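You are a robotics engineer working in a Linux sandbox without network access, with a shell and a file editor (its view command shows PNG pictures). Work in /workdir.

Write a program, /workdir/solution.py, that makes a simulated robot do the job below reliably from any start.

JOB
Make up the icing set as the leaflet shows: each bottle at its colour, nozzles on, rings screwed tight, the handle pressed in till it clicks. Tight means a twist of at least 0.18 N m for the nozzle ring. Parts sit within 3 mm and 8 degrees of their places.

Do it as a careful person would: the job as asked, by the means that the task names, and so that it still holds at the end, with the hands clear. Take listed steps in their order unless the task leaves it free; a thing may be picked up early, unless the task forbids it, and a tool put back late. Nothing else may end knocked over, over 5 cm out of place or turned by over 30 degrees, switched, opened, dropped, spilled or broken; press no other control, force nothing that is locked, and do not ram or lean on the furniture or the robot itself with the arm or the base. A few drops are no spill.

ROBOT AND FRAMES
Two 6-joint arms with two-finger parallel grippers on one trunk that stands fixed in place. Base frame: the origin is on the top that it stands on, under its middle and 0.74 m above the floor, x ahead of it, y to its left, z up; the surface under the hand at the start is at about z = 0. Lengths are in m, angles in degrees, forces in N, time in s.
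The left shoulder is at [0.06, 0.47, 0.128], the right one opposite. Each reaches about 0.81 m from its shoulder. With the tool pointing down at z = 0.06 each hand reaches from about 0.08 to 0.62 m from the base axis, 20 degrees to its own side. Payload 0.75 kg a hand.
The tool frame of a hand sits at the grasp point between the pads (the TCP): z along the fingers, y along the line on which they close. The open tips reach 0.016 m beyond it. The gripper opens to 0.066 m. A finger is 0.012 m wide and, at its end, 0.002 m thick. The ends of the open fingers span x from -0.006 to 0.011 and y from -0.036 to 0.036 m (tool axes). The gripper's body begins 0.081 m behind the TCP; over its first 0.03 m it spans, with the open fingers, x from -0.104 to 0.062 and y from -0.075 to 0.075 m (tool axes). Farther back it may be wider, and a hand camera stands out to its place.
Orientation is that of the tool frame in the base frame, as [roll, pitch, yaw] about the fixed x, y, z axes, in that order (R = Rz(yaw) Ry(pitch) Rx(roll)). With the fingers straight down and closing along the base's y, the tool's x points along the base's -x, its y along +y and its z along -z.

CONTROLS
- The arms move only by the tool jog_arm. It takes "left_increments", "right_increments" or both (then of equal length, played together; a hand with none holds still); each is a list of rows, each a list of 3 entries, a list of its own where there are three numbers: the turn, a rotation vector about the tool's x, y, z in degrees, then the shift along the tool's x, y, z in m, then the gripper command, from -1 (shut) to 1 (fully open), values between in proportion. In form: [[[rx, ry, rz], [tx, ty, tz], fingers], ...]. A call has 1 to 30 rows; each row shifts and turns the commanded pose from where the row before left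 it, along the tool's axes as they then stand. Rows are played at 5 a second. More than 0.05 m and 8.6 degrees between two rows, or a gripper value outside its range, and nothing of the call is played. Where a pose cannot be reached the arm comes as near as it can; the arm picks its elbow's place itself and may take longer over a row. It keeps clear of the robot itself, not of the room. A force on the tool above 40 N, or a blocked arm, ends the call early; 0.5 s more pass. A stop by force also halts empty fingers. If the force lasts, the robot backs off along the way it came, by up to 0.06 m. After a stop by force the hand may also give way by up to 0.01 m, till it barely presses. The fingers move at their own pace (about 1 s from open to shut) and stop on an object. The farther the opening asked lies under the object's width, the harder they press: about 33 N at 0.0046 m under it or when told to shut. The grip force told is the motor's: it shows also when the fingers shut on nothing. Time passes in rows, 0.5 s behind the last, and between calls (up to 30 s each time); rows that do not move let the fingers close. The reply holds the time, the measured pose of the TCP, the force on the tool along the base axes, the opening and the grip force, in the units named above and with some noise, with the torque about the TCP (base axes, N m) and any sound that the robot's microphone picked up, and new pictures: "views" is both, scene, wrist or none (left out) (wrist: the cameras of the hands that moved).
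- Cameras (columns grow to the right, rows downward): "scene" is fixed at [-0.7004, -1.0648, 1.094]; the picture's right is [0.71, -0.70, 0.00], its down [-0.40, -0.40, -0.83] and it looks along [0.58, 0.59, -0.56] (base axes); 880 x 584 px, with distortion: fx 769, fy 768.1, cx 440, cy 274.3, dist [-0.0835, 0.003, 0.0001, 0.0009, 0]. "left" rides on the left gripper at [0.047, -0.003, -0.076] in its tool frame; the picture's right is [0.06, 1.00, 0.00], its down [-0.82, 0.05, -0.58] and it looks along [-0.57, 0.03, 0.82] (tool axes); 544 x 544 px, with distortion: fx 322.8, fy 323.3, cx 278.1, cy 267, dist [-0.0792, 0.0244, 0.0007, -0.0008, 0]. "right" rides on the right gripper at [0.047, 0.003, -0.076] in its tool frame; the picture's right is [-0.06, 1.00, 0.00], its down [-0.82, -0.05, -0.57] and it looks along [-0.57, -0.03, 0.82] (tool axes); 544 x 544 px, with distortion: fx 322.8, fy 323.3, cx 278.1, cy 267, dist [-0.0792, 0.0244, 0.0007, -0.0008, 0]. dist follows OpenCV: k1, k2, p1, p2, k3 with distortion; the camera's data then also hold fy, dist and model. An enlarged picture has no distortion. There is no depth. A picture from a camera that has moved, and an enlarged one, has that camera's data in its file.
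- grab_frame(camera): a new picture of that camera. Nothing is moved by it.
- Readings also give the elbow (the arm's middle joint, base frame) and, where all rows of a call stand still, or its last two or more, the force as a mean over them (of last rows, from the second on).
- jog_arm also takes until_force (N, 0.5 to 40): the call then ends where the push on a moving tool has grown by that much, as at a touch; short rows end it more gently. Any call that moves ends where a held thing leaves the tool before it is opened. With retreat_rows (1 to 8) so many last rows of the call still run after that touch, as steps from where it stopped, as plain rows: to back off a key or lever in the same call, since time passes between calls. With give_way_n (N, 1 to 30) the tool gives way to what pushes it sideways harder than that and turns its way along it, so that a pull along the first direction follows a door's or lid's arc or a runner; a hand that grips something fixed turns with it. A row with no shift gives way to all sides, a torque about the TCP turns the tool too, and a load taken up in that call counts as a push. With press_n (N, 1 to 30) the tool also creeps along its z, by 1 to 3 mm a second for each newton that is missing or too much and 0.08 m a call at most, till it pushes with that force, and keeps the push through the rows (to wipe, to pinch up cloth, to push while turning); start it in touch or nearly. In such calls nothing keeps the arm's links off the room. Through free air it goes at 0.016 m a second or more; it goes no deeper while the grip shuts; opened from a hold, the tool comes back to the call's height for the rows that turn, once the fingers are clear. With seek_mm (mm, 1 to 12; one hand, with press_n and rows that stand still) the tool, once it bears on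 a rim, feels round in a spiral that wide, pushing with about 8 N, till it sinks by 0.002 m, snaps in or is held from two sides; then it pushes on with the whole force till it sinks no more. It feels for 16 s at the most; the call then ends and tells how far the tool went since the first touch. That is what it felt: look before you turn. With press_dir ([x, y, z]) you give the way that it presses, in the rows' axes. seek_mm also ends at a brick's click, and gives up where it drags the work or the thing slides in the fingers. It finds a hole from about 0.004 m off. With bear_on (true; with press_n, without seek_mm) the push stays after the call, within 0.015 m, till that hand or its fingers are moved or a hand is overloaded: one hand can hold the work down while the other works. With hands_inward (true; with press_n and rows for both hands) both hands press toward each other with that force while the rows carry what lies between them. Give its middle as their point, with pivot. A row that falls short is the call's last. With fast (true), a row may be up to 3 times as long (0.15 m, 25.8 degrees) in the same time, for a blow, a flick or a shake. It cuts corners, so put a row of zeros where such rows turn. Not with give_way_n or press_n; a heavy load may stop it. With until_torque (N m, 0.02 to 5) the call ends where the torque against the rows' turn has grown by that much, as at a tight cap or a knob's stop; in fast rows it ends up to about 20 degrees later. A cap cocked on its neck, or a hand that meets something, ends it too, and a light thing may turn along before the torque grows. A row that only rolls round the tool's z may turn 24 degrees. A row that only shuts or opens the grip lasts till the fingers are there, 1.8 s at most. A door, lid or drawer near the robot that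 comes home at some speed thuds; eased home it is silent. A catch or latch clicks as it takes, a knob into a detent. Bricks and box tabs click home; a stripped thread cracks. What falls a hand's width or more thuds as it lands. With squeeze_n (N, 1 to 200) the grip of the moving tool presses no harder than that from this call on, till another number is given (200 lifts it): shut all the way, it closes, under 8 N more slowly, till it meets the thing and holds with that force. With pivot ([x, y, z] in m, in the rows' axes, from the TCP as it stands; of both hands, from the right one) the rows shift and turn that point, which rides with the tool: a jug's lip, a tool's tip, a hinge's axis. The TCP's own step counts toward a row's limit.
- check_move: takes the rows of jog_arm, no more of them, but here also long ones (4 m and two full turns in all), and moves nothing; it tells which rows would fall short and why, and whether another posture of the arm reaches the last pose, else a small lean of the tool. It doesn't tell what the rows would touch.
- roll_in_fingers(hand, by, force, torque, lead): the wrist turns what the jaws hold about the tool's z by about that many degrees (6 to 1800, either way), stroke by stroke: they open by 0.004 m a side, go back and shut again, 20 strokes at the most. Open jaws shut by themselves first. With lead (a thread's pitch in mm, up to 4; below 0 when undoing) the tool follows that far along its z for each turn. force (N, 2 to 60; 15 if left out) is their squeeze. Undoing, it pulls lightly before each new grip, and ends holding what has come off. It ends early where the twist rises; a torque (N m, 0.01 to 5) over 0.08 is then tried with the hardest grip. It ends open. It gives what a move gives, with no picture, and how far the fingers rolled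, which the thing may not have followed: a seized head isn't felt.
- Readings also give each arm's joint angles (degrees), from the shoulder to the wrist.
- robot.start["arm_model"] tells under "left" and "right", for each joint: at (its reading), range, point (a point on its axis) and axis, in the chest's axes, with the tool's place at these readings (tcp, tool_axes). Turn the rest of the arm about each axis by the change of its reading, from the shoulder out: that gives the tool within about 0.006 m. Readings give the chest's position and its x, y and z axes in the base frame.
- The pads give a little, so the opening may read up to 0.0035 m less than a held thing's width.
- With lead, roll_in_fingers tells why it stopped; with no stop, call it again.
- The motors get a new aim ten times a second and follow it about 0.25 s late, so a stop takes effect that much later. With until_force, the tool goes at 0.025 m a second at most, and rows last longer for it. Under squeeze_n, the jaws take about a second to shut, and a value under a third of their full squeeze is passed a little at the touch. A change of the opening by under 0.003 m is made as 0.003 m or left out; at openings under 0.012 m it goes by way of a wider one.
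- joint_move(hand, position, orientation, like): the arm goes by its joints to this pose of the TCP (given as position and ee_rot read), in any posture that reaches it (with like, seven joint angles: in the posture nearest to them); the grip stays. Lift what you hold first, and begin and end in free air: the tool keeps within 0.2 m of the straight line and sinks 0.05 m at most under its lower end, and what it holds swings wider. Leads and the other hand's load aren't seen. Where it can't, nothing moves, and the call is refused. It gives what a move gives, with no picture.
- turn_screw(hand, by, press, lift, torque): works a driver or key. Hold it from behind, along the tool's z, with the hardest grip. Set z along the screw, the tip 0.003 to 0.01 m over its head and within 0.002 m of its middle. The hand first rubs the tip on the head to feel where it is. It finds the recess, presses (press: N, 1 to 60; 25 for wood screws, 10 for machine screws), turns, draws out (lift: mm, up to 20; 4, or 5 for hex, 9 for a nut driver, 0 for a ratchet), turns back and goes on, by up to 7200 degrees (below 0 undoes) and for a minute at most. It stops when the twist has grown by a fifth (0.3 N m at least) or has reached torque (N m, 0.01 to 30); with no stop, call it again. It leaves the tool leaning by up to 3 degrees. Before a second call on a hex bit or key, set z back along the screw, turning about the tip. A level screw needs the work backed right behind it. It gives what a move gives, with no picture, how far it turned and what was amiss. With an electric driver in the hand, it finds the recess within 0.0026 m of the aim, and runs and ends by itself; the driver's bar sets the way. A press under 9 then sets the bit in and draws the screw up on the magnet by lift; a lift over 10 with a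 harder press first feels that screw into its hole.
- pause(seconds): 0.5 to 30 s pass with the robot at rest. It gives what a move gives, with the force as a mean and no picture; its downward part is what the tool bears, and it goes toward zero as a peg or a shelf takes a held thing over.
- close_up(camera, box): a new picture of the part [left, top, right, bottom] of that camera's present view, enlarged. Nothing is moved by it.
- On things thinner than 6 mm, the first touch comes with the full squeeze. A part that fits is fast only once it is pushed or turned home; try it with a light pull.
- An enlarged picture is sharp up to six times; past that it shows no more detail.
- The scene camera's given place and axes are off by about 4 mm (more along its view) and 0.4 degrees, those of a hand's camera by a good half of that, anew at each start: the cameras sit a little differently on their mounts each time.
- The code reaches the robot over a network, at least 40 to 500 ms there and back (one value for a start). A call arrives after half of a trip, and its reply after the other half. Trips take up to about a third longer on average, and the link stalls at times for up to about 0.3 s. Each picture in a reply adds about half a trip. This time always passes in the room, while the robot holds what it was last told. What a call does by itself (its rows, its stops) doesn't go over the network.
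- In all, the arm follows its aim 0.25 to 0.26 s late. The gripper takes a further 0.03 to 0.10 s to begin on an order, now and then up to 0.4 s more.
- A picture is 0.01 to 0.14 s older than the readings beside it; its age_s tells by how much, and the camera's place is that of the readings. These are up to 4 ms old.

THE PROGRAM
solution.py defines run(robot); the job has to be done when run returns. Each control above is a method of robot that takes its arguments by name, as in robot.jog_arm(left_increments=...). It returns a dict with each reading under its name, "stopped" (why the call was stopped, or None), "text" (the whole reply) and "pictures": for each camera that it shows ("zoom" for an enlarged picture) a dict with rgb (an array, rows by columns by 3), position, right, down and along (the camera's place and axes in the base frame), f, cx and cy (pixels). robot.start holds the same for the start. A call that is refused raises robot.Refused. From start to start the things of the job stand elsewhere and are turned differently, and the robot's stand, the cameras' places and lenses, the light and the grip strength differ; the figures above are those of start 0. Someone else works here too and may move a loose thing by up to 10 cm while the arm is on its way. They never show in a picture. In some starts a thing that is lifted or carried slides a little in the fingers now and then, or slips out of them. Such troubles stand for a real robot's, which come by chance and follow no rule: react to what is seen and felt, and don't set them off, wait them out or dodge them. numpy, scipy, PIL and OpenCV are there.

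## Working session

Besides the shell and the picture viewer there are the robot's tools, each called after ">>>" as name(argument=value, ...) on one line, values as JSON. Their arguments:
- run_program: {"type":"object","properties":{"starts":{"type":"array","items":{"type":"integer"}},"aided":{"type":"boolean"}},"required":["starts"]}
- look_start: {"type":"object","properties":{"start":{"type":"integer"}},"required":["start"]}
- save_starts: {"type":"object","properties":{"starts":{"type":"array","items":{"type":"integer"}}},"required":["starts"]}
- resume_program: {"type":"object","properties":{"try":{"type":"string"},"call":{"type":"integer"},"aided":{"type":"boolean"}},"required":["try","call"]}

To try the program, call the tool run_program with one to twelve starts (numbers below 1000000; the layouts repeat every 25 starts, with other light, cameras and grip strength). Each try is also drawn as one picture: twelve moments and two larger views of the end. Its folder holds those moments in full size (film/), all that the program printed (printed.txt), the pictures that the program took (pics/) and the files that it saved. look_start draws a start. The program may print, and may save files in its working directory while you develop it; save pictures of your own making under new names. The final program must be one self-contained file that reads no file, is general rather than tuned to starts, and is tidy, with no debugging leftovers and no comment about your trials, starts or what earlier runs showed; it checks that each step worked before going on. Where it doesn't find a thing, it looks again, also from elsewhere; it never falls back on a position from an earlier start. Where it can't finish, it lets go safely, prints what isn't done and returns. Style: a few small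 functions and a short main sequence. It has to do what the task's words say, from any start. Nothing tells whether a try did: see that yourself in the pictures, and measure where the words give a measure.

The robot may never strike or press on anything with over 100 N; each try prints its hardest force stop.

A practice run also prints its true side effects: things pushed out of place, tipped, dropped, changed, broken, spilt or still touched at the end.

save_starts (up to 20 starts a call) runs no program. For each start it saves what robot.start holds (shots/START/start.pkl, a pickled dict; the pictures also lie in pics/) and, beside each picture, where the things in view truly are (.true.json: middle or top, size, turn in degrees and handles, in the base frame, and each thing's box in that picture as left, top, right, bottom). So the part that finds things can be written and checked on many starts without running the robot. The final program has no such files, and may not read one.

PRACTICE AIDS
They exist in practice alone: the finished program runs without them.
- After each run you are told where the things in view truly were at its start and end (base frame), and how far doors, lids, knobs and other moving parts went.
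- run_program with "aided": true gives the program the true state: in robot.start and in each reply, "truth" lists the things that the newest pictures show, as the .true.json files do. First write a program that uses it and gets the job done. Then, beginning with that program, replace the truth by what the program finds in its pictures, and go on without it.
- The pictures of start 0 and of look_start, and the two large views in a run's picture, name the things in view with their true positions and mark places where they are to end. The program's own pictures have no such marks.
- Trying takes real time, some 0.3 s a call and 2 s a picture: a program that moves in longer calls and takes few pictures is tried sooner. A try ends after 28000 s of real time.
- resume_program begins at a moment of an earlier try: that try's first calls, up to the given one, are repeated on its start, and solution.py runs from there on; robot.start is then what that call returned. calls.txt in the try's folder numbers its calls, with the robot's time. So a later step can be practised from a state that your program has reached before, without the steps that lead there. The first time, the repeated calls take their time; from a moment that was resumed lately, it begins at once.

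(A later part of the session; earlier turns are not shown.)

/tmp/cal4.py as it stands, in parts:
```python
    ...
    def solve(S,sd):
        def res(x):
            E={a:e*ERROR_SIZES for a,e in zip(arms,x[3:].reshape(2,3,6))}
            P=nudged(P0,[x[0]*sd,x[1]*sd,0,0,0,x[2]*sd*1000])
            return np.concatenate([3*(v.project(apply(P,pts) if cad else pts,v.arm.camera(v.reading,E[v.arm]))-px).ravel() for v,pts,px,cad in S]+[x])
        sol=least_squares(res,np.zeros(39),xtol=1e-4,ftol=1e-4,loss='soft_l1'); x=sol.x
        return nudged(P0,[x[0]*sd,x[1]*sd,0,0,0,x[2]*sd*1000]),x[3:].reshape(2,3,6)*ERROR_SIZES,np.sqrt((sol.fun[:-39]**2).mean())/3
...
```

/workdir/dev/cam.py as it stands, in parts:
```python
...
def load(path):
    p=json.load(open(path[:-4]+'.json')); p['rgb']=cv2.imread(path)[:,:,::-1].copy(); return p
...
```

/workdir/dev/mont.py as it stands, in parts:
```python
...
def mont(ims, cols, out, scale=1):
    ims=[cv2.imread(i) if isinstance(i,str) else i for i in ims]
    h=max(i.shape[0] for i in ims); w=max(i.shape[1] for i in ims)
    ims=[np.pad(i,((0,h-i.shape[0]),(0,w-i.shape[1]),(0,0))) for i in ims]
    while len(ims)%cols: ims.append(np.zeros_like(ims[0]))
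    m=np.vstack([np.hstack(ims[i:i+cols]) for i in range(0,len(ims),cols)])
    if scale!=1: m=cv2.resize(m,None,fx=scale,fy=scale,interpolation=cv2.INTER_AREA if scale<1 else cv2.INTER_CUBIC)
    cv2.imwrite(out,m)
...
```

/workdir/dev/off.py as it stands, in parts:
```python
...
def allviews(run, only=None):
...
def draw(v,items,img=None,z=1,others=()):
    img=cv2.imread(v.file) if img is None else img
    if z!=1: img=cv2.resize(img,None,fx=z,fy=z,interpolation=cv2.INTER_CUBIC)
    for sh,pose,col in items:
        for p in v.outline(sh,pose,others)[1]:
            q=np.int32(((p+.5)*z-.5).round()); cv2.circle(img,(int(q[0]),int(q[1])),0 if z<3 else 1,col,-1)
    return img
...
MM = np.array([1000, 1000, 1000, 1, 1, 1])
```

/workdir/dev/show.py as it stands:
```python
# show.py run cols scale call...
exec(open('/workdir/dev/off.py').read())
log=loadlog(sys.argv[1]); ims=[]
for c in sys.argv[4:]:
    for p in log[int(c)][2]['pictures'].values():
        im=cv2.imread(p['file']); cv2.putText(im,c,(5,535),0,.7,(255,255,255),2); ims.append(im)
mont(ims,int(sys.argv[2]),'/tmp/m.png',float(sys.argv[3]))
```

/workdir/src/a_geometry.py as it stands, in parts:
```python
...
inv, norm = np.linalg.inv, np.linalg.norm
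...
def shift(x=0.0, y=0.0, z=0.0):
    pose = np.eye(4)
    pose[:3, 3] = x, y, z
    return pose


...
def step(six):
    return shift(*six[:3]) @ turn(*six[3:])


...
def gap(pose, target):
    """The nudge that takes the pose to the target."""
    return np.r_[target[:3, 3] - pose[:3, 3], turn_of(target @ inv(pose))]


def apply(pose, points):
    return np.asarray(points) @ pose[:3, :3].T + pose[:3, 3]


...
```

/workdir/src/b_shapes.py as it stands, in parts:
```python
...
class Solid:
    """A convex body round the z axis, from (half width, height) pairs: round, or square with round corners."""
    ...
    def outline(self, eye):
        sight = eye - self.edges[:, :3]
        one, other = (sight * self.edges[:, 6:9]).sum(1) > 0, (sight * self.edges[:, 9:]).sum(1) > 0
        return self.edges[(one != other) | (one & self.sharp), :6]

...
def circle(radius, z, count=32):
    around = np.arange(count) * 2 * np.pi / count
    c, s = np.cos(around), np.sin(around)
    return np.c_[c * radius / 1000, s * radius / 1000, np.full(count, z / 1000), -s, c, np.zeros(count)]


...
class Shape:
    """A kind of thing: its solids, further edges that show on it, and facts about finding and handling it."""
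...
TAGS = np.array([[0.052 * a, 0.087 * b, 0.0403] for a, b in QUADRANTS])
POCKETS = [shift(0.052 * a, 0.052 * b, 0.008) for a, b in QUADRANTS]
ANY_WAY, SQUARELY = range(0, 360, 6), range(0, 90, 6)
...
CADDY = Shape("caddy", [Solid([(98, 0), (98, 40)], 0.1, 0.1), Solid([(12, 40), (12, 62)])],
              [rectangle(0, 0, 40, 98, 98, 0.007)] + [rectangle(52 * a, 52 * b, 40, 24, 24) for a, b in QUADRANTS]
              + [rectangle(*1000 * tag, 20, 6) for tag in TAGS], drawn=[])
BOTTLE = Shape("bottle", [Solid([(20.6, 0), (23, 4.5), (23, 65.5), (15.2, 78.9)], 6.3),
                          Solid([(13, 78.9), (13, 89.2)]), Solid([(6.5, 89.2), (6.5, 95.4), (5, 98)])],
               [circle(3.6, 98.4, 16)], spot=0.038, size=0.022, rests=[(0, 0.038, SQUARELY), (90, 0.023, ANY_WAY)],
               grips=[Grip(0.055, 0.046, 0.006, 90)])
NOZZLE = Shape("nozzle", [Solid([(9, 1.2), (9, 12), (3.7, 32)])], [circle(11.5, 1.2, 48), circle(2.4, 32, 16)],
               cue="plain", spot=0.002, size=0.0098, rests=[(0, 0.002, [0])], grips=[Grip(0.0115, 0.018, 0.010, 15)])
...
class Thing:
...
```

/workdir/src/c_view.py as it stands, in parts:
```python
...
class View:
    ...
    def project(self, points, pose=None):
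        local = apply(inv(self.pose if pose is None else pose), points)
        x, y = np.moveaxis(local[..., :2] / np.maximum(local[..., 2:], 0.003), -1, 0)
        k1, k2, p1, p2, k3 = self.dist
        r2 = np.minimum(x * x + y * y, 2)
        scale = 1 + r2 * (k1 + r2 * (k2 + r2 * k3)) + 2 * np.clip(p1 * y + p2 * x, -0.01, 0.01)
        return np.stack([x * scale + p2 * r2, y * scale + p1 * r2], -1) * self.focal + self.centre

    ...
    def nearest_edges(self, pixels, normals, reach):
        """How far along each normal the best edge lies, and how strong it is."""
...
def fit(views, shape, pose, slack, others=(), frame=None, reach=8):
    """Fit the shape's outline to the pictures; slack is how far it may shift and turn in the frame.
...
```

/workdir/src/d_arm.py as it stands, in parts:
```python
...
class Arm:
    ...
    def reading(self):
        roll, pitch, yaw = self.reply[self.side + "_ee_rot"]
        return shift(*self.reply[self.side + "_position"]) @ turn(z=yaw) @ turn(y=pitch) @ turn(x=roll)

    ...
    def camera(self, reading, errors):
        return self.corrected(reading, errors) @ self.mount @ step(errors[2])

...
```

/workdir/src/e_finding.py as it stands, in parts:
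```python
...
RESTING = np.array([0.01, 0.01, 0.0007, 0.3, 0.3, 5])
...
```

View /workdir/start0/pics/000_scene.png

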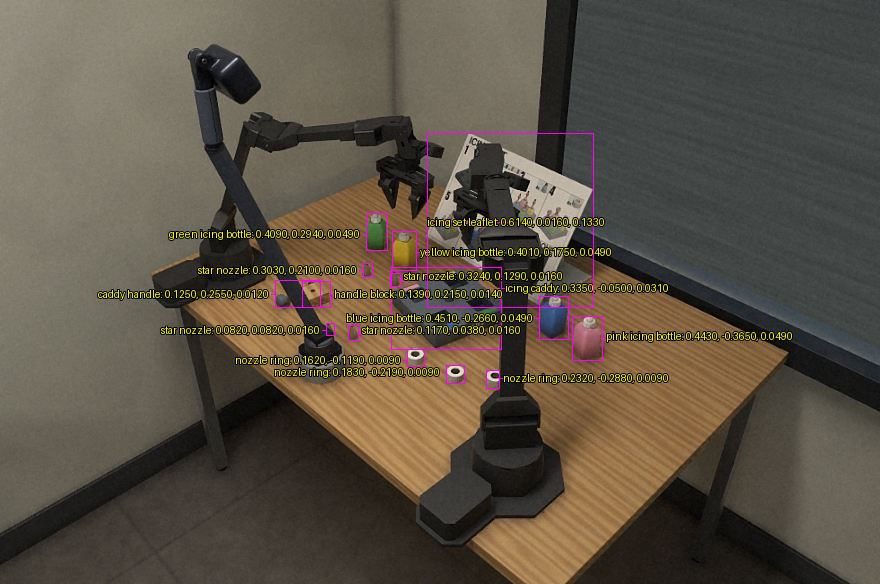

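```bash
cd /workdir && grep -v settle runs/012_start6/notes.txt | cut -c1-170 | head -120; cat dev/mont.py
```

```text
[55] calibration 15 0.595
[55] find bottle [np.float64(1.29), np.float64(0.81)]
[55] find bottle [np.float64(1.26)]
[55] find bottle [np.float64(1.28)]
[55] find bottle [np.float64(1.29)]
[55] find ring [np.float64(1.24), np.float64(1.21), np.float64(1.17), np.float64(1.14), np.float64(0.82), np.float64(0.7)]
[55] find handle [np.float64(1.16)]
[55] find block [np.float64(1.35)]
[55] find nozzle [np.float64(1.15), np.float64(1.13), np.float64(1.12), np.float64(1.11)]
[55] STATE survey
[55]   travel 0.0264 [33.9 38.6 20.7]
[57]  take green bottle left 20 0.903 [ 0.3 -0.2 -0.1 -0.1 -0.  -0.8]
[66]  width 44.5 17.9 [ 0.7 -0.3  0.5 -0.4 -0.2  0.1]
[67]   travel 0.021 [36.2 11.8 18. ]
[69]  in hand 0.673 [-1.   1.1  0.7 -0.1 -0.2  0.3]
[69]  caddy 0.99 101 [-0.1 -0.5  0.1 -0.  -0.  -0.1]
[76]  in hand 0.665 [ 1.1 -1.   0.2  0.1  0.9 -0.5]
[76]  truth [([0.341, -0.058, 0.086], 85.0, 0, [0.037, 0.135])]
[77]  down [-0.2  0.3 -5.9  1.   1.  -0.1] [5.5, -8.9, 1.0] None None
[78]  down [-0.6  0.9 -4.8  1.3  0.9 -0.2] [6.3, -10.8, 4.9] None None
[79]  in hand 0.651 [ 0.1 -0.1 -0.1  0.1  0.3  0.2]
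[82]  truth [([0.342, -0.059, 0.061], 85.0, 0, [0.012, 0.111])]
[82]   travel 0.025 [34.8  7.2 14.6]
[84]  take yellow bottle left 0 0.879 [-0.1 -0.2  0.1 -0.1 -0.1  0.1]
[93]  width 44.5 18.8 [-0.5  0.9  0.2  0.2  0.   0.3]
[94]   travel 0.03 [35.1 10.5 14. ]
[96]  in hand 0.618 [1.6 0.3 4.3 0.1 2.7 0. ]
[96]  caddy 0.987 150 [-0.3  0.1 -0.   0.  -0.   0.2]
[103]  in hand 0.827 [-0.3  0.1  1.1 -0.1 -1.   0. ]
[103]  truth [([0.349, 0.046, 0.09], 175.0, 1, [0.04, 0.14])]
[104]  down [ -0.5  -0.2 -11.5   1.1   0.7  -0.1] [0.9, -1.8, 3.1] None None
[105]  down [-0.7 -0.4 -9.7  1.2  0.7 -0.1] [-0.5, 1.7, 4.4] None None
[106]  in hand 0.732 [-0.2 -0.   1.1  0.1 -0.3  0. ]
[109]  truth [([0.35, 0.044, 0.061], 176.0, 0, [0.012, 0.111])]
[109]   travel 0.03 [31.  28.4 24. ]
[110]   travel 0.0278 [ 33.  -32.7  21. ]
[112]  take blue bottle right 0 0.883 [-0.1 -0.6  1.2 -0.2 -0.1  0.3]
[121]  width 44.5 18.5 [ 0.6  1.3  1.9  0.2 -0.3  0.1]
[122]   travel 0.0256 [ 28.  -11.9  14. ]
[124]  in hand 0.735 [-0.   0.4  1.4 -0.1  0.1 -0.1]
[124]  caddy 0.91 145 [-0.1  0.6  0.1 -0.   0.  -0.1]
[131]  in hand 0.739 [ 0.   0.1 -0.  -0.1  0.1  0. ]
[131]  truth [([0.239, -0.051, 0.092], 174.0, 0, [0.042, 0.141])]
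[132]  down [-0.6 -0.8 -4.7  0.3  0.4  0.2] [2.2, 0.0, 8.1] None None
[133]  down [-1.  -0.9 -4.2  0.1  0.5  0.1] [0.1, 0.7, 16.0] None None
[134]  in hand 0.616 [ 0.3  0.2 -0.6 -0.5  0.2 -0. ]
[137]  truth [([0.238, -0.05, 0.061], 175.0, 0, [0.012, 0.111])]
[137]   travel 0.0278 [ 28.1 -18.7  14.3]
[139]  take pink bottle right 0 0.845 [-0.2 -0.7  0.5 -0.1 -0.2 -0.3]
[144]  width 44.9 17.6 [ 0.2 -0.1  2.  -0.1 -0.   0.1]
[145]   travel 0.03 [27.4 -9.2 22. ]
[147]  in hand 0.733 [-0.5  0.6  1.4 -0.1  0.3  0. ]
[147]  caddy 0.75 52 [-0.1 -0.   0.   0.   0.   0.4]
[154]  in hand 0.756 [-0.4 -0.3  0.1 -0.  -0.4  0. ]
[154]  truth [([0.246, 0.052, 0.087], 86.0, 0, [0.038, 0.136])]
[155]  down [-0.6  0.  -4.8 -1.1  0.3 -0. ] [6.9, 22.6, 4.0] None None
[156]  down [-0.7 -0.3 -4.8 -1.3  0.4 -0.1] [6.4, 16.7, 7.7] None None
[157]  in hand 0.689 [ 1.2 -0.   0.1 -0.3  1.4 -0.1]
[160]  truth [([0.247, 0.054, 0.061], 85.0, 0, [0.012, 0.111])]
[161] STATE bottles
[161]   travel 0.0259 [15.3  6.6 14.6]
[163]  take nozzle right -10 0.667 [-0.3  0.1 -0.5 -0.  -0.2  0.8]
[172]  width 17.3 17.7 [-1.7  1.   2.5  0.4  0.2  0.5]
[173]   travel 0.0258 [21.7  0.7 14.6]
[175]  in hand 0.671 [-0.1  0.4 -1.1 -0.   1.   0. ]
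[175]  caddy 0.9 130 [-0.4 -0.6  0.  -0.   0.  -0.4]
[182]  in hand 0.646 [-0.6 -0.3  0.6  0.1 -0.5  0. ]
[182]  truth [([0.34, -0.058, 0.127], -62.0, 2, [0.11, 0.143])]
[183]  down [ 0.4 -0.8 -6.1 -0.7  0.7 -0.2] [12.1, 18.6, 4.8] None None
[184]  down [ 0.2 -1.3 -5.4 -1.   0.8 -0.2] [9.5, 16.1, 8.0] None None
[185]  in hand 0.573 [ 0.  -0.3 -0.3 -0.  -0.1 -0. ]
[188]  truth [([0.342, -0.059, 0.119], -61.0, 0, [0.103, 0.135])]
[188]   travel 0.03 [ 31.  -27.6  25.4]
[189]   travel 0.03 [27.5 35.1 17.8]
[191]  take nozzle left 10 0.822 [-1.2 -1.3  0.1 -0.  -0.1  0.3]
[200]  width 17 17.8 [ 1.6  0.5  0.6  0.  -0.3  0.3]
[201]   travel 0.0213 [25.   8.2 14.7]
[203]  in hand 0.651 [ 0.8  0.4  0.1 -0.1  0.5  0. ]
[203]  caddy 0.931 101 [ 0.  -0.4  0.1 -0.  -0.  -0. ]
[210]  in hand 0.707 [ 0.3  0.4  0.4  0.   0.1 -0. ]
[210]  truth [([0.342, -0.059, 0.119], -61.0, 0, [0.103, 0.135]), ([0.237, -0.052, 0.126], 12.0, 0, [0.11, 0.142])]
[211]  down [ 0.3  2.2 -5.2  0.7  0.3  0.3] [3.2, -9.7, 10.4] None None
[212]  down [ 0.3  2.  -3.4  1.1  0.4  0.3] [2.6, -9.1, 12.9] None None
[213]  in hand 0.716 [-0.   0.6 -1.4  0.   2.7 -0. ]
[216]  truth [([0.342, -0.059, 0.119], -61.0, 0, [0.103, 0.135]), ([0.237, -0.052, 0.119], 11.0, 0, [0.103, 0.135])]
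[216]   travel 0.0299 [20.   8.4 14.4]
[218]  take nozzle left 0 0.797 [-0.2 -0.7  0.2  0.   0.  -0.2]
[223]  width 16.7 17.9 [-0.1 -0.7  1.8 -0.3  0.1 -0.4]
[224]   travel 0.0263 [26.9 11.1 14.7]
[226]  in hand 0.662 [-0.4  0.5 -1.1  0.1  1.1 -0. ]
[226]  caddy 0.973 112 [-0.6  0.1  0.  -0.   0.   0.1]
[233]  in hand 0.584 [-0.1  0.2 -0.1  0.2  0.1 -0. ]
[233]  truth [([0.342, -0.059, 0.119], -61.0, 0, [0.103, 0.135]), ([0.349, 0.043, 0.129], -124.0, 1, [0.113, 0.146]), ([0.237, -0.052, 0.119], 11.0, 0, [0.103, 0.135])]
[234]  down [-0.4  1.8 -8.5  0.7  0.6  0.4] [3.3, -6.1, 2.4] None None
[235]  down [-0.8  1.9 -6.   0.8  0.7  0.4] [6.0, -9.4, 8.9] None None
[236]  in hand 0.622 [ 0.2 -0.1 -1.4  0.  -0.1  0. ]
[239]  truth [([0.342, -0.059, 0.119], -61.0, 0, [0.103, 0.135]), ([0.35, 0.044, 0.119], -126.0, 0, [0.103, 0.135]), ([0.237, -0.052, 0.119], 11.0, 0, [0.103, 0.135])]
[239]   travel -0.0126 [15.3  9.  34. ]
[241]  take nozzle left 0 0.775 [-0.3 -1.2 -0.   0.  -0.  -0.3]
[250]  width 17 18 [-0.7  0.4  0.9 -0.1  0.3 -0. ]
[251]   travel -0.0163 [23.   8.6 34. ]
[253]  in hand 0.654 [-0.1  0.3 -0.   0.   0.3 -0. ]
[253]  caddy 0.982 170 [ 0.4  0.1  0.   0.  -0.   0. ]
[258]  in hand 0.577 [ 0.4  0.3 -2.   0.  -0.4 -0. ]
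[258]  truth [([0.342, -0.059, 0.119], -61.0, 0, [0.103, 0.135]), ([0.247, 0.053, 0.127], 161.0, 0, [0.111, 0.143]), ([0.35, 0.044, 0.119], -126.0, 0, [0.103, 0.135]), ([
[259]  down [-1.   2.1 -5.1  0.4  0.1 -0. ] [1.4, -2.1, 10.2] None None
[260]  down [-1.3  2.7 -3.8  0.7  0.3 -0. ] [1.0, -0.8, 11.5] None None
[261]  in hand 0.641 [ 0.8  0.2 -1.7 -0.1  2.5  0. ]
[264]  truth [([0.342, -0.059, 0.119], -61.0, 0, [0.103, 0.135]), ([0.247, 0.052, 0.119], 161.0, 0, [0.103, 0.135]), ([0.35, 0.044, 0.119], -126.0, 0, [0.103, 0.135]), ([
[264]   travel 0.03 [26.2 27.3 25.3]
[265] STATE nozzles
import sys, cv2, numpy as np
def mont(ims, cols, out, scale=1):
    ims=[cv2.imread(i) if isinstance(i,str) else i for i in ims]
    h=max(i.shape[0] for i in ims); w=max(i.shape[1] for i in ims)
    ims=[np.pad(i,((0,h-i.shape[0]),(0,w-i.shape[1]),(0,0))) for i in ims]
    while len(ims)%cols: ims.append(np.zeros_like(ims[0]))
    m=np.vstack([np.hstack(ims[i:i+cols]) for i in range(0,len(ims),cols)])
    if scale!=1: m=cv2.resize(m,None,fx=scale,fy=scale,interpolation=cv2.INTER_AREA if scale<1 else cv2.INTER_CUBIC)
    cv2.imwrite(out,m)
if __name__=='__main__':
    mont(sys.argv[4:],int(sys.argv[2]),sys.argv[1],float(sys.argv[3]))
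```

```bash
cd /workdir && python3 dev/show.py 012_start6 3 1 124 131 137 203 210 216
```

```text
(no output)
```

View /tmp/m.png

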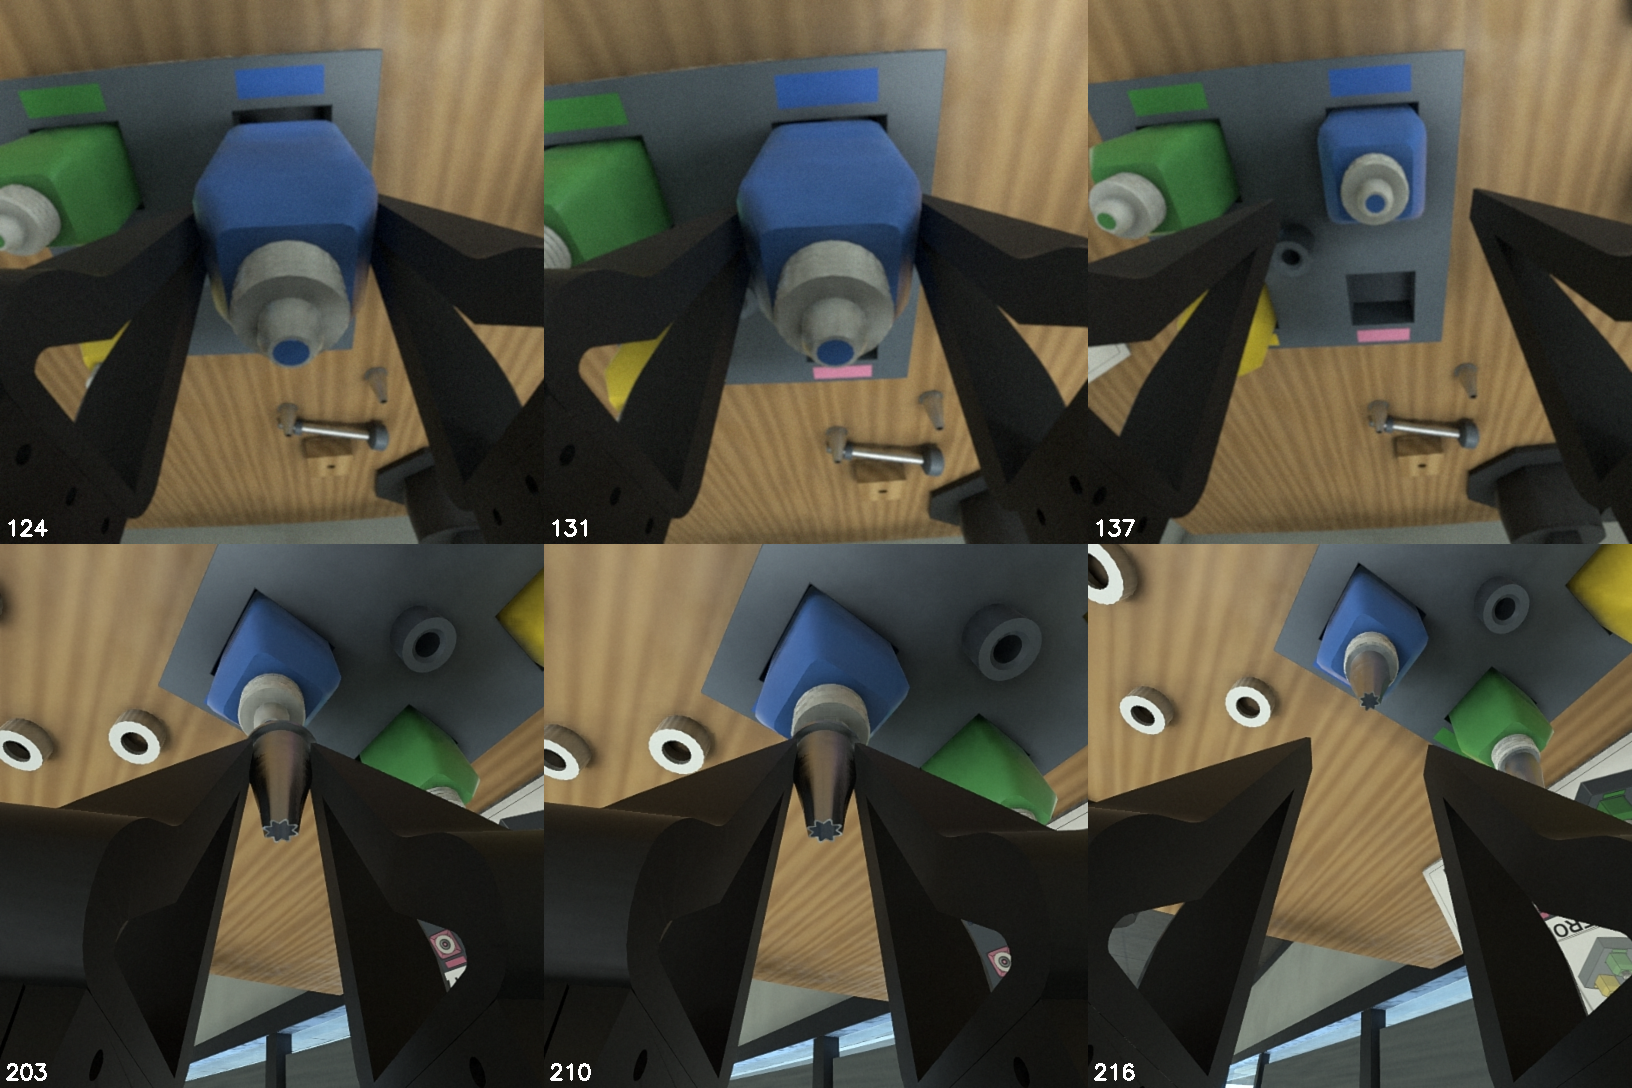

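```bash
cd /workdir && sed -i 's/0.052 \* b, 0.008) for/0.052 * b, 0.012) for/' src/b_shapes.py && cat > dev/b1.py <<'E'
exec(open('/workdir/dev/off.py').read())
st=pickle.load(open('runs/012_start6/state265.pkl','rb'))
calls=[82,109,137,160,175,203,124,147]
R,arms,V=allviews('012_start6',calls)
for a,d in zip(arms.values(),st['arms']): a.errors=d['errors']
ims=[]
for v in V:
    v.pose=v.arm.camera(v.reading,v.arm.errors)
    seated=[Thing(BOTTLE,st['caddy']@shift(z=.004)@s,t[2]) for t,s in st['seated'] if t[0]=='BOTTLE']
    P,q=fit([v],CADDY,st['caddy'],RESTING/5,seated)
    items=[(CADDY,P,(0,255,0))]
    for t in seated:
        p0=P@inv(st['caddy'])@t.pose
        p,q=fit([v],BOTTLE,p0,np.array([.001,.001,.0001,.1,.1,1]))
        print(v.call,t.colour,round(q,2),gap(p0,p)*MM)
        if q>.45: items.append((BOTTLE,p,(0,0,255)))
    im=draw(v,items,z=3); ims.append(im[100:1000,300:1300])
mont(ims[:4],2,'/tmp/m.png',.9)
E
python3 dev/b1.py
```

```text
82 green 0.77 [ 0.9 -0.4  0.1  0.  -0.  -0.6]
82 yellow 0.0 [ 0.  0.  0.  0. -0. -0.]
82 blue 0.14 [ 0.2  0.1 -0.  -0.   0.   0.1]
82 pink 0.0 [ 0.  0.  0.  0. -0. -0.]
109 green 0.72 [ 0.6 -0.7  0.   0.  -0.  -0.4]
109 yellow 0.82 [ 0.6 -0.4  0.1  0.1  0.   0.5]
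109 blue 0.0 [ 0.  0.  0. -0.  0. -0.]
109 pink 0.18 [ 0.1 -2.3  0.  -0.   0.   0. ]
124 green 0.69 [1.3 0.3 0.  0.  0.  0. ]
124 yellow 0.0 [ 0.  0.  0.  0. -0. -0.]
124 blue 0.33 [-0.8  1.   0.   0.  -0.  -0.1]
124 pink 0.33 [-1.1  0.4  0.  -0.  -0.  -0.1]
137 green 0.59 [ 1.1  0.2  0.   0.   0.  -0. ]
137 yellow 0.56 [ 0.7  0.4  0.  -0.  -0.  -0.3]
137 blue 0.62 [ 0.4  0.7  0.1 -0.   0.   0.1]
137 pink 0.28 [ 0.2  0.8  0.  -0.   0.   0. ]
147 green 0.0 [ 0.  0.  0.  0.  0. -0.]
147 yellow 0.63 [ 1.  -0.9  0.   0.   0.  -0.3]
147 blue 0.0 [ 0.  0. -0.  0.  0. -0.]
147 pink 0.26 [ 0.2  2.1 -0.   0.   0.   0.2]
160 green 0.0 [ 0.  0.  0.  0.  0. -0.]
160 yellow 0.59 [ 0.9  0.   0.   0.   0.  -0.1]
160 blue 0.0 [ 0.  0.  0.  0.  0. -0.]
160 pink 0.69 [ 0.4  0.8  0.1 -0.   0.  -0.3]
175 green 0.73 [ 0.5 -0.   0.   0.   0.   0.9]
175 yellow 0.0 [ 0.  0.  0. -0.  0. -0.]
175 blue 0.81 [ 0.4  0.9  0.  -0.   0.   0.8]
175 pink 0.3 [ 0.4  0.2 -0.  -0.  -0.   0. ]
203 green 0.45 [ 0.   0.8 -0.   0.  -0.   0.4]
203 yellow 0.37 [ 0.2  2.5  0.   0.  -0.   0.2]
203 blue 0.71 [ 1.   0.7  0.   0.  -0.  -0.4]
203 pink 0.0 [ 0.  0. -0. -0. -0. -0.]
```

View /tmp/m.png

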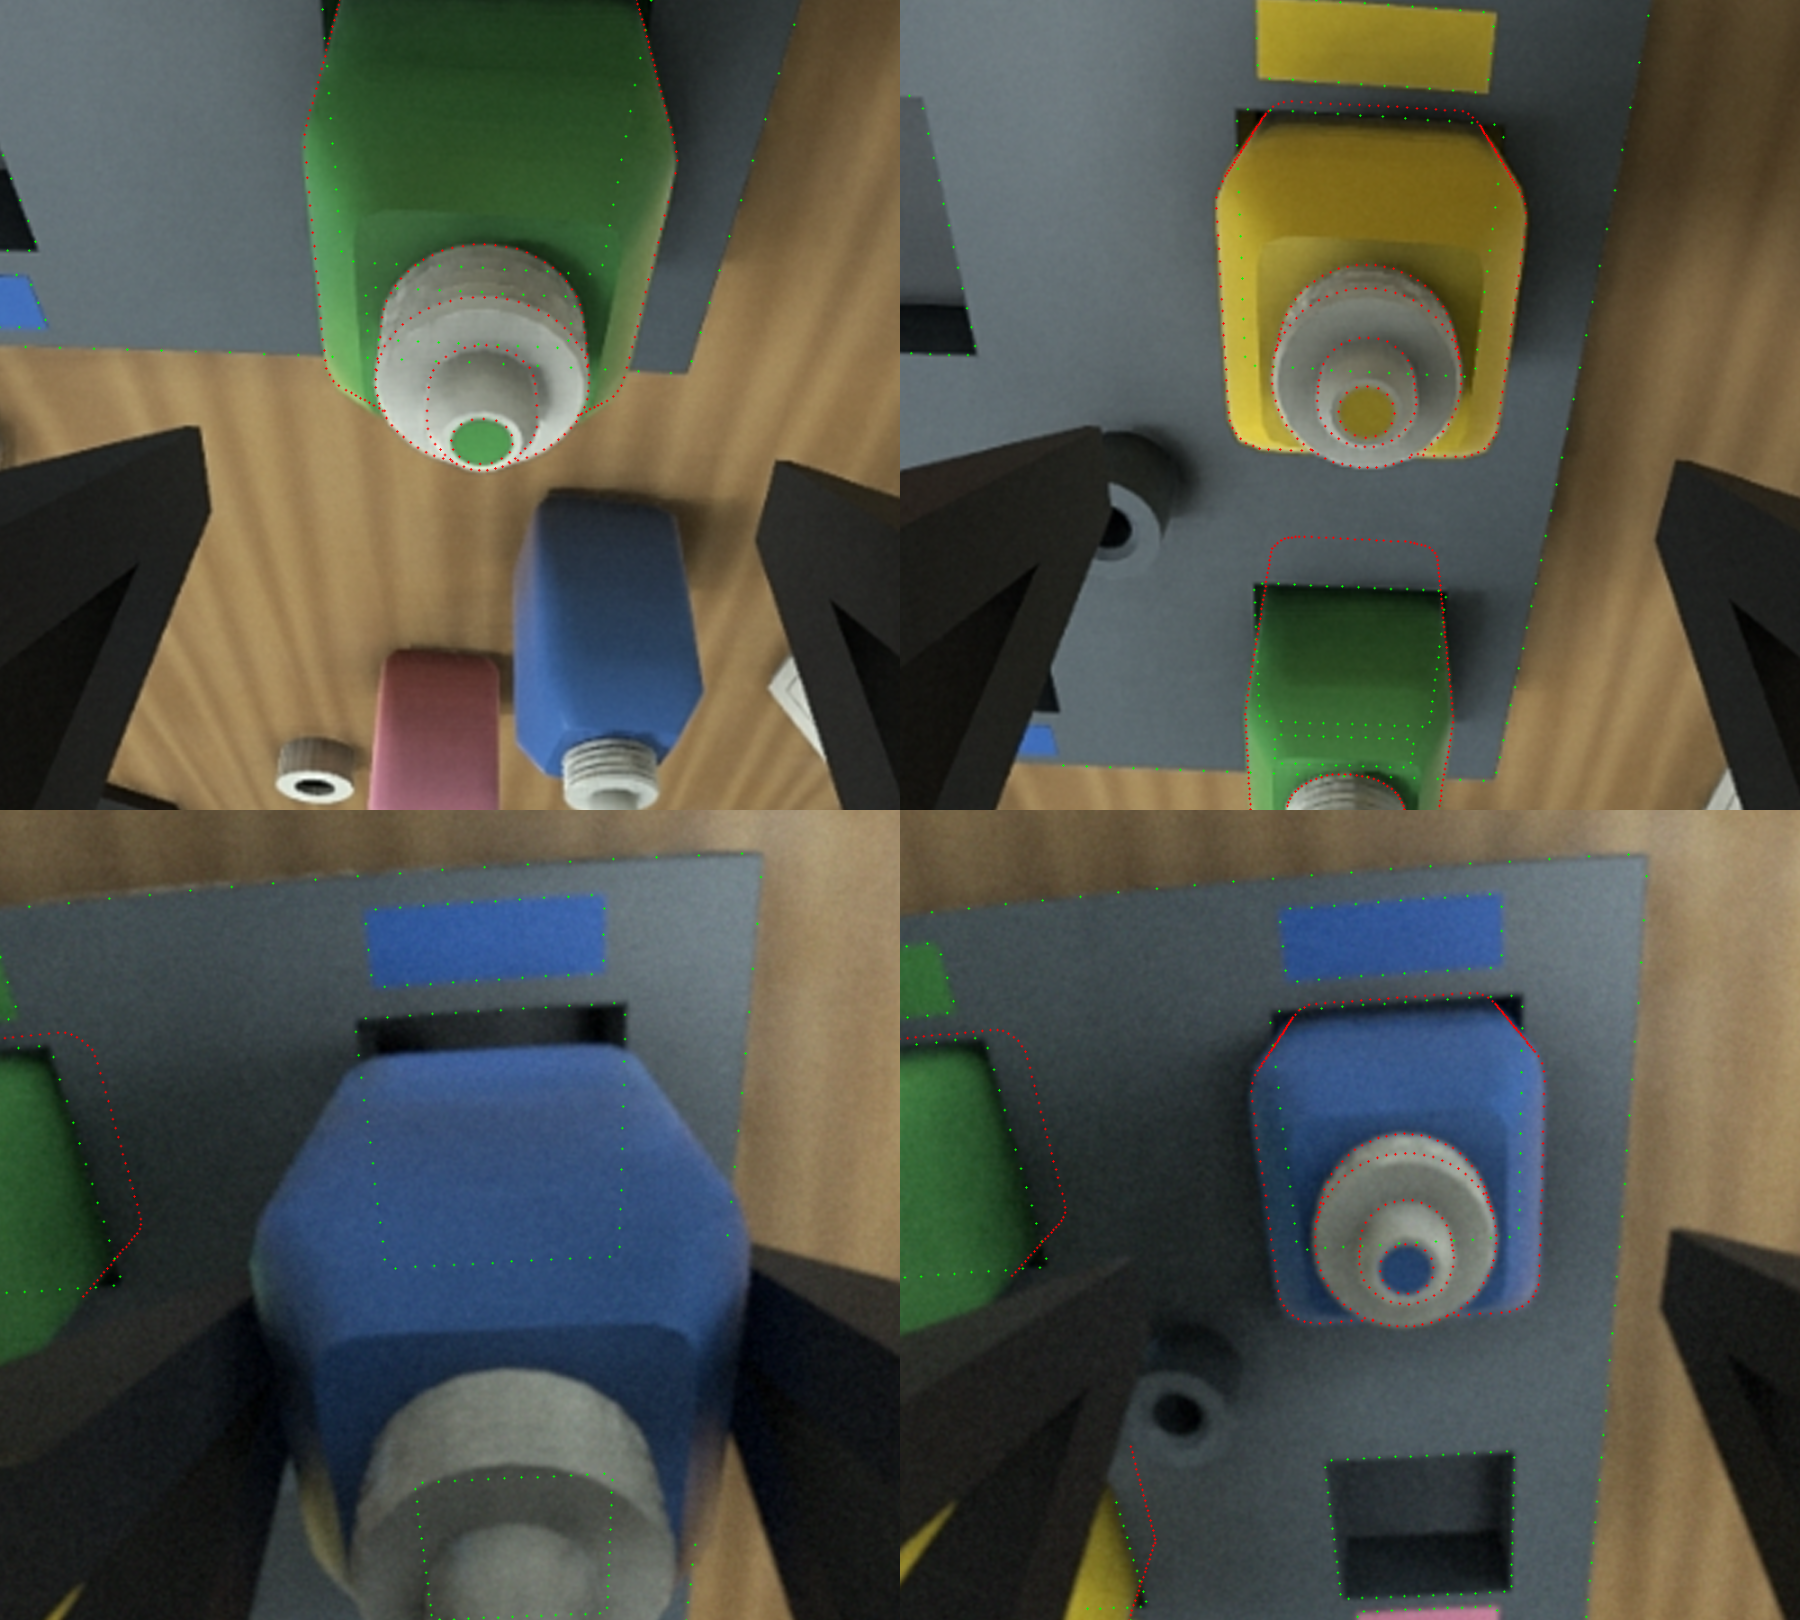

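```bash
cd /workdir && cat > dev/refine.py <<'E'
from scipy.spatial import cKDTree
def refine(make, p, items, iters=5, prior=1.):
    """items: [view, pose, slack, others]"""
    p=np.array(p,float); p0=p.copy()
    for it in range(iters):
        sh=make(p); shs=[make(p+.01*e) for e in np.eye(len(p))]; H=np.eye(len(p))/prior**2; g=-(p-p0)/prior**2; Q=[]
        for v,pose0,slack,others in items:
            pose,q=fit([v],sh,pose0,slack,others); Q.append(q)
            pts,px,n=v.outline(sh,pose,others)
            if len(px)<20: continue
            off,st=v.nearest_edges(px,n,5 if it<2 else 2)
            J=[]
            for s in shs:
                p2,px2,_=v.outline(s,pose,others); d,i=cKDTree(p2).query(pts)
                J.append(np.where(d<1e-4,((px2[i]-px)*n).sum(1)*100,0))
            fr=shift(*apply(pose,sh.middle))
            K=[((v.project(apply(fr@step(e*slack*1e-3)@inv(fr)@pose,pts))-px)*n).sum(1)*1e3 for e in np.eye(6)]
            J,K=np.array(J),np.array(K); w=np.clip(st/.06-.3,0,1)/(1+(off/(3 if it<2 else 1))**2)**2
            A=(K*w)@K.T+np.eye(6); B=(J*w)@K.T
            H+=(J*w)@J.T-B@inv(A)@B.T; g+=(J*w)@off-B@inv(A)@((K*w)@off)*(it<2)
        p=p+np.linalg.solve(H,g); print(p.round(1),'q',np.mean(Q).round(3))
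    print(np.round(Q,2).tolist()); return p
E
cat > dev/b2.py <<'E'
exec(open('/workdir/dev/off.py').read()); exec(open('dev/refine.py').read())
st=pickle.load(open('runs/012_start6/state265.pkl','rb')); s0=pickle.load(open('runs/012_start6/state55.pkl','rb'))
R,arms,V=allviews('012_start6'); W={v.call:v for v in V}
for a,d in zip(arms.values(),st['arms']): a.errors=d['errors']
for v in V: v.pose=v.arm.camera(v.reading,v.arm.errors); del v.cues
tight=np.array([.002,.002,.0002,.1,.1,2])
B=[];N=[]
allt=[Thing(globals()[t[0]],t[1]) for t in s0['loose']]
for t in allt:
    oth=[o for o in allt if o is not t]+[Thing(CADDY,s0['caddy'])]
    for v in V:
        if v.call<55 and t.shape in (BOTTLE,) and len(v.outline(t.shape,t.pose,oth)[0])>150 and norm(v.pose[:3,3]-t.middle)<.33: B.append([v,t.pose,tight,oth])
for c,col in ((57,'green'),(84,'yellow'),(112,'blue'),(139,'pink')):
    B.append([W[c],[t[1] for t in s0['loose'] if t[2]==col][0],tight,[]])
seats={t[2]:shift(z=.004)@s for t,s in st['seated'] if t[0]=='BOTTLE'}
for c,col in ((82,'green'),(109,'yellow'),(137,'blue'),(160,'pink'),(137,'green'),(124,'green')):
    P,q=fit([W[c]],CADDY,st['caddy'],RESTING/5); B.append([W[c],P@seats[col],tight,[Thing(CADDY,P)]])
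for c,col,z in ((76,'green',.025),(103,'yellow',.028),(131,'blue',.030),(154,'pink',.026)):
    B.append([W[c],shift(z=z)@st['caddy']@seats[col],np.array([.002,.002,.001,1,1,1]),[]])
mk=lambda p:Shape('b',[Solid([(p[0],0),(23,p[1]),(23,p[2]),(p[3],p[4])],p[5]),Solid([(p[6],p[4]),(p[6],p[7])]),Solid([(p[8],p[7]),(p[8],p[9]),(p[10],p[11])])],[circle(p[12],p[11]+.3,16)])
p=refine(mk,[20.6,4.5,65.5,15.2,79,6.3,12.7,91,6.5,96.5,5,99,3.6],B,6); BS=mk(p)
ims=[draw(v,[(BS,fit([v],BS,P,s,o)[0],(0,0,255))],z=3,others=o)[200:1200,400:1300] for v,P,s,o in B[-3:]]
for c in (163,191,218,241):
    t=min([t for t in allt if t.shape is NOZZLE],key=lambda t:norm(t.middle-W[c].reading[:3,3])); N.append([W[c],t.pose,tight,[]])
for c,col in ((188,'green'),(216,'blue'),(239,'yellow'),(264,'pink')):
    P,q=fit([W[c]],CADDY,st['caddy'],RESTING/5); N.append([W[c],P@seats[col]@shift(z=.091),tight,[]])
for c,col,z in ((182,'green',.007),(210,'blue',.007),(233,'yellow',.010),(258,'pink',.008)):
    N.append([W[c],shift(z=z+.091)@st['caddy']@seats[col],np.array([.002,.002,.001,1,1,1]),[]])
mk=lambda p:Shape('n',[Solid([(p[0],p[1]),(p[0],p[2]),(p[3],p[4])])],[circle(p[5],p[1],48),circle(p[6],p[4],16)])
NS=mk(refine(mk,[9,1.2,12,3.7,32,11.5,2.4],N,6))
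ims+=[cv2.resize(draw(v,[(NS,fit([v],NS,P,s,o)[0],(0,0,255))],z=5,others=o)[500:1700,850:1930],(900,1000)) for v,P,s,o in (N[5],N[-3],N[-1])]
mont(ims,3,'/tmp/m.png',.65)
E
python3 dev/b2.py
```

```text
[19.9  5.6 66.1 15.5 79.2  6.5 12.7 91.2  6.5 96.7  5.  99.3  3.5] q 0.783
[19.8  5.7 66.2 15.5 79.2  6.4 12.8 91.   6.5 96.7  5.1 99.2  3.5] q 0.802
[20.   5.5 66.1 15.5 79.   6.3 12.8 90.7  6.5 96.5  5.  98.9  3.5] q 0.812
[20.1  5.5 66.1 15.4 78.9  6.2 12.9 90.4  6.5 96.4  5.  98.7  3.5] q 0.816
[20.   5.8 66.3 15.3 79.1  6.3 12.9 90.6  6.5 96.6  5.  98.9  3.5] q 0.817
[20.2  5.3 66.1 15.3 78.8  6.2 12.9 90.2  6.5 96.3  5.  98.6  3.5] q 0.818
[0.9, 0.85, 0.87, 0.89, 0.83, 0.86, 0.81, 0.85, 0.87, 0.82, 0.81, 0.89, 0.88, 0.86, 0.73, 0.61, 0.69, 0.8, 0.78, 0.77]
[ 9.   0.9 11.5  3.6 32.  11.6  2.8] q 0.66
[ 9.   1.  11.4  3.5 32.2 11.7  2.9] q 0.717
[ 9.   0.7 11.3  3.6 32.  11.7  2.9] q 0.696
[ 9.   1.5 12.   3.6 32.5 11.6  2.9] q 0.69
[ 9.   1.6 12.1  3.6 32.5 11.6  2.9] q 0.724
[ 9.   1.7 12.2  3.6 32.5 11.6  3. ] q 0.719
[0.55, 0.82, 0.86, 0.88, 0.54, 0.8, 0.78, 0.71, 0.71, 0.81, 0.59, 0.59]
```

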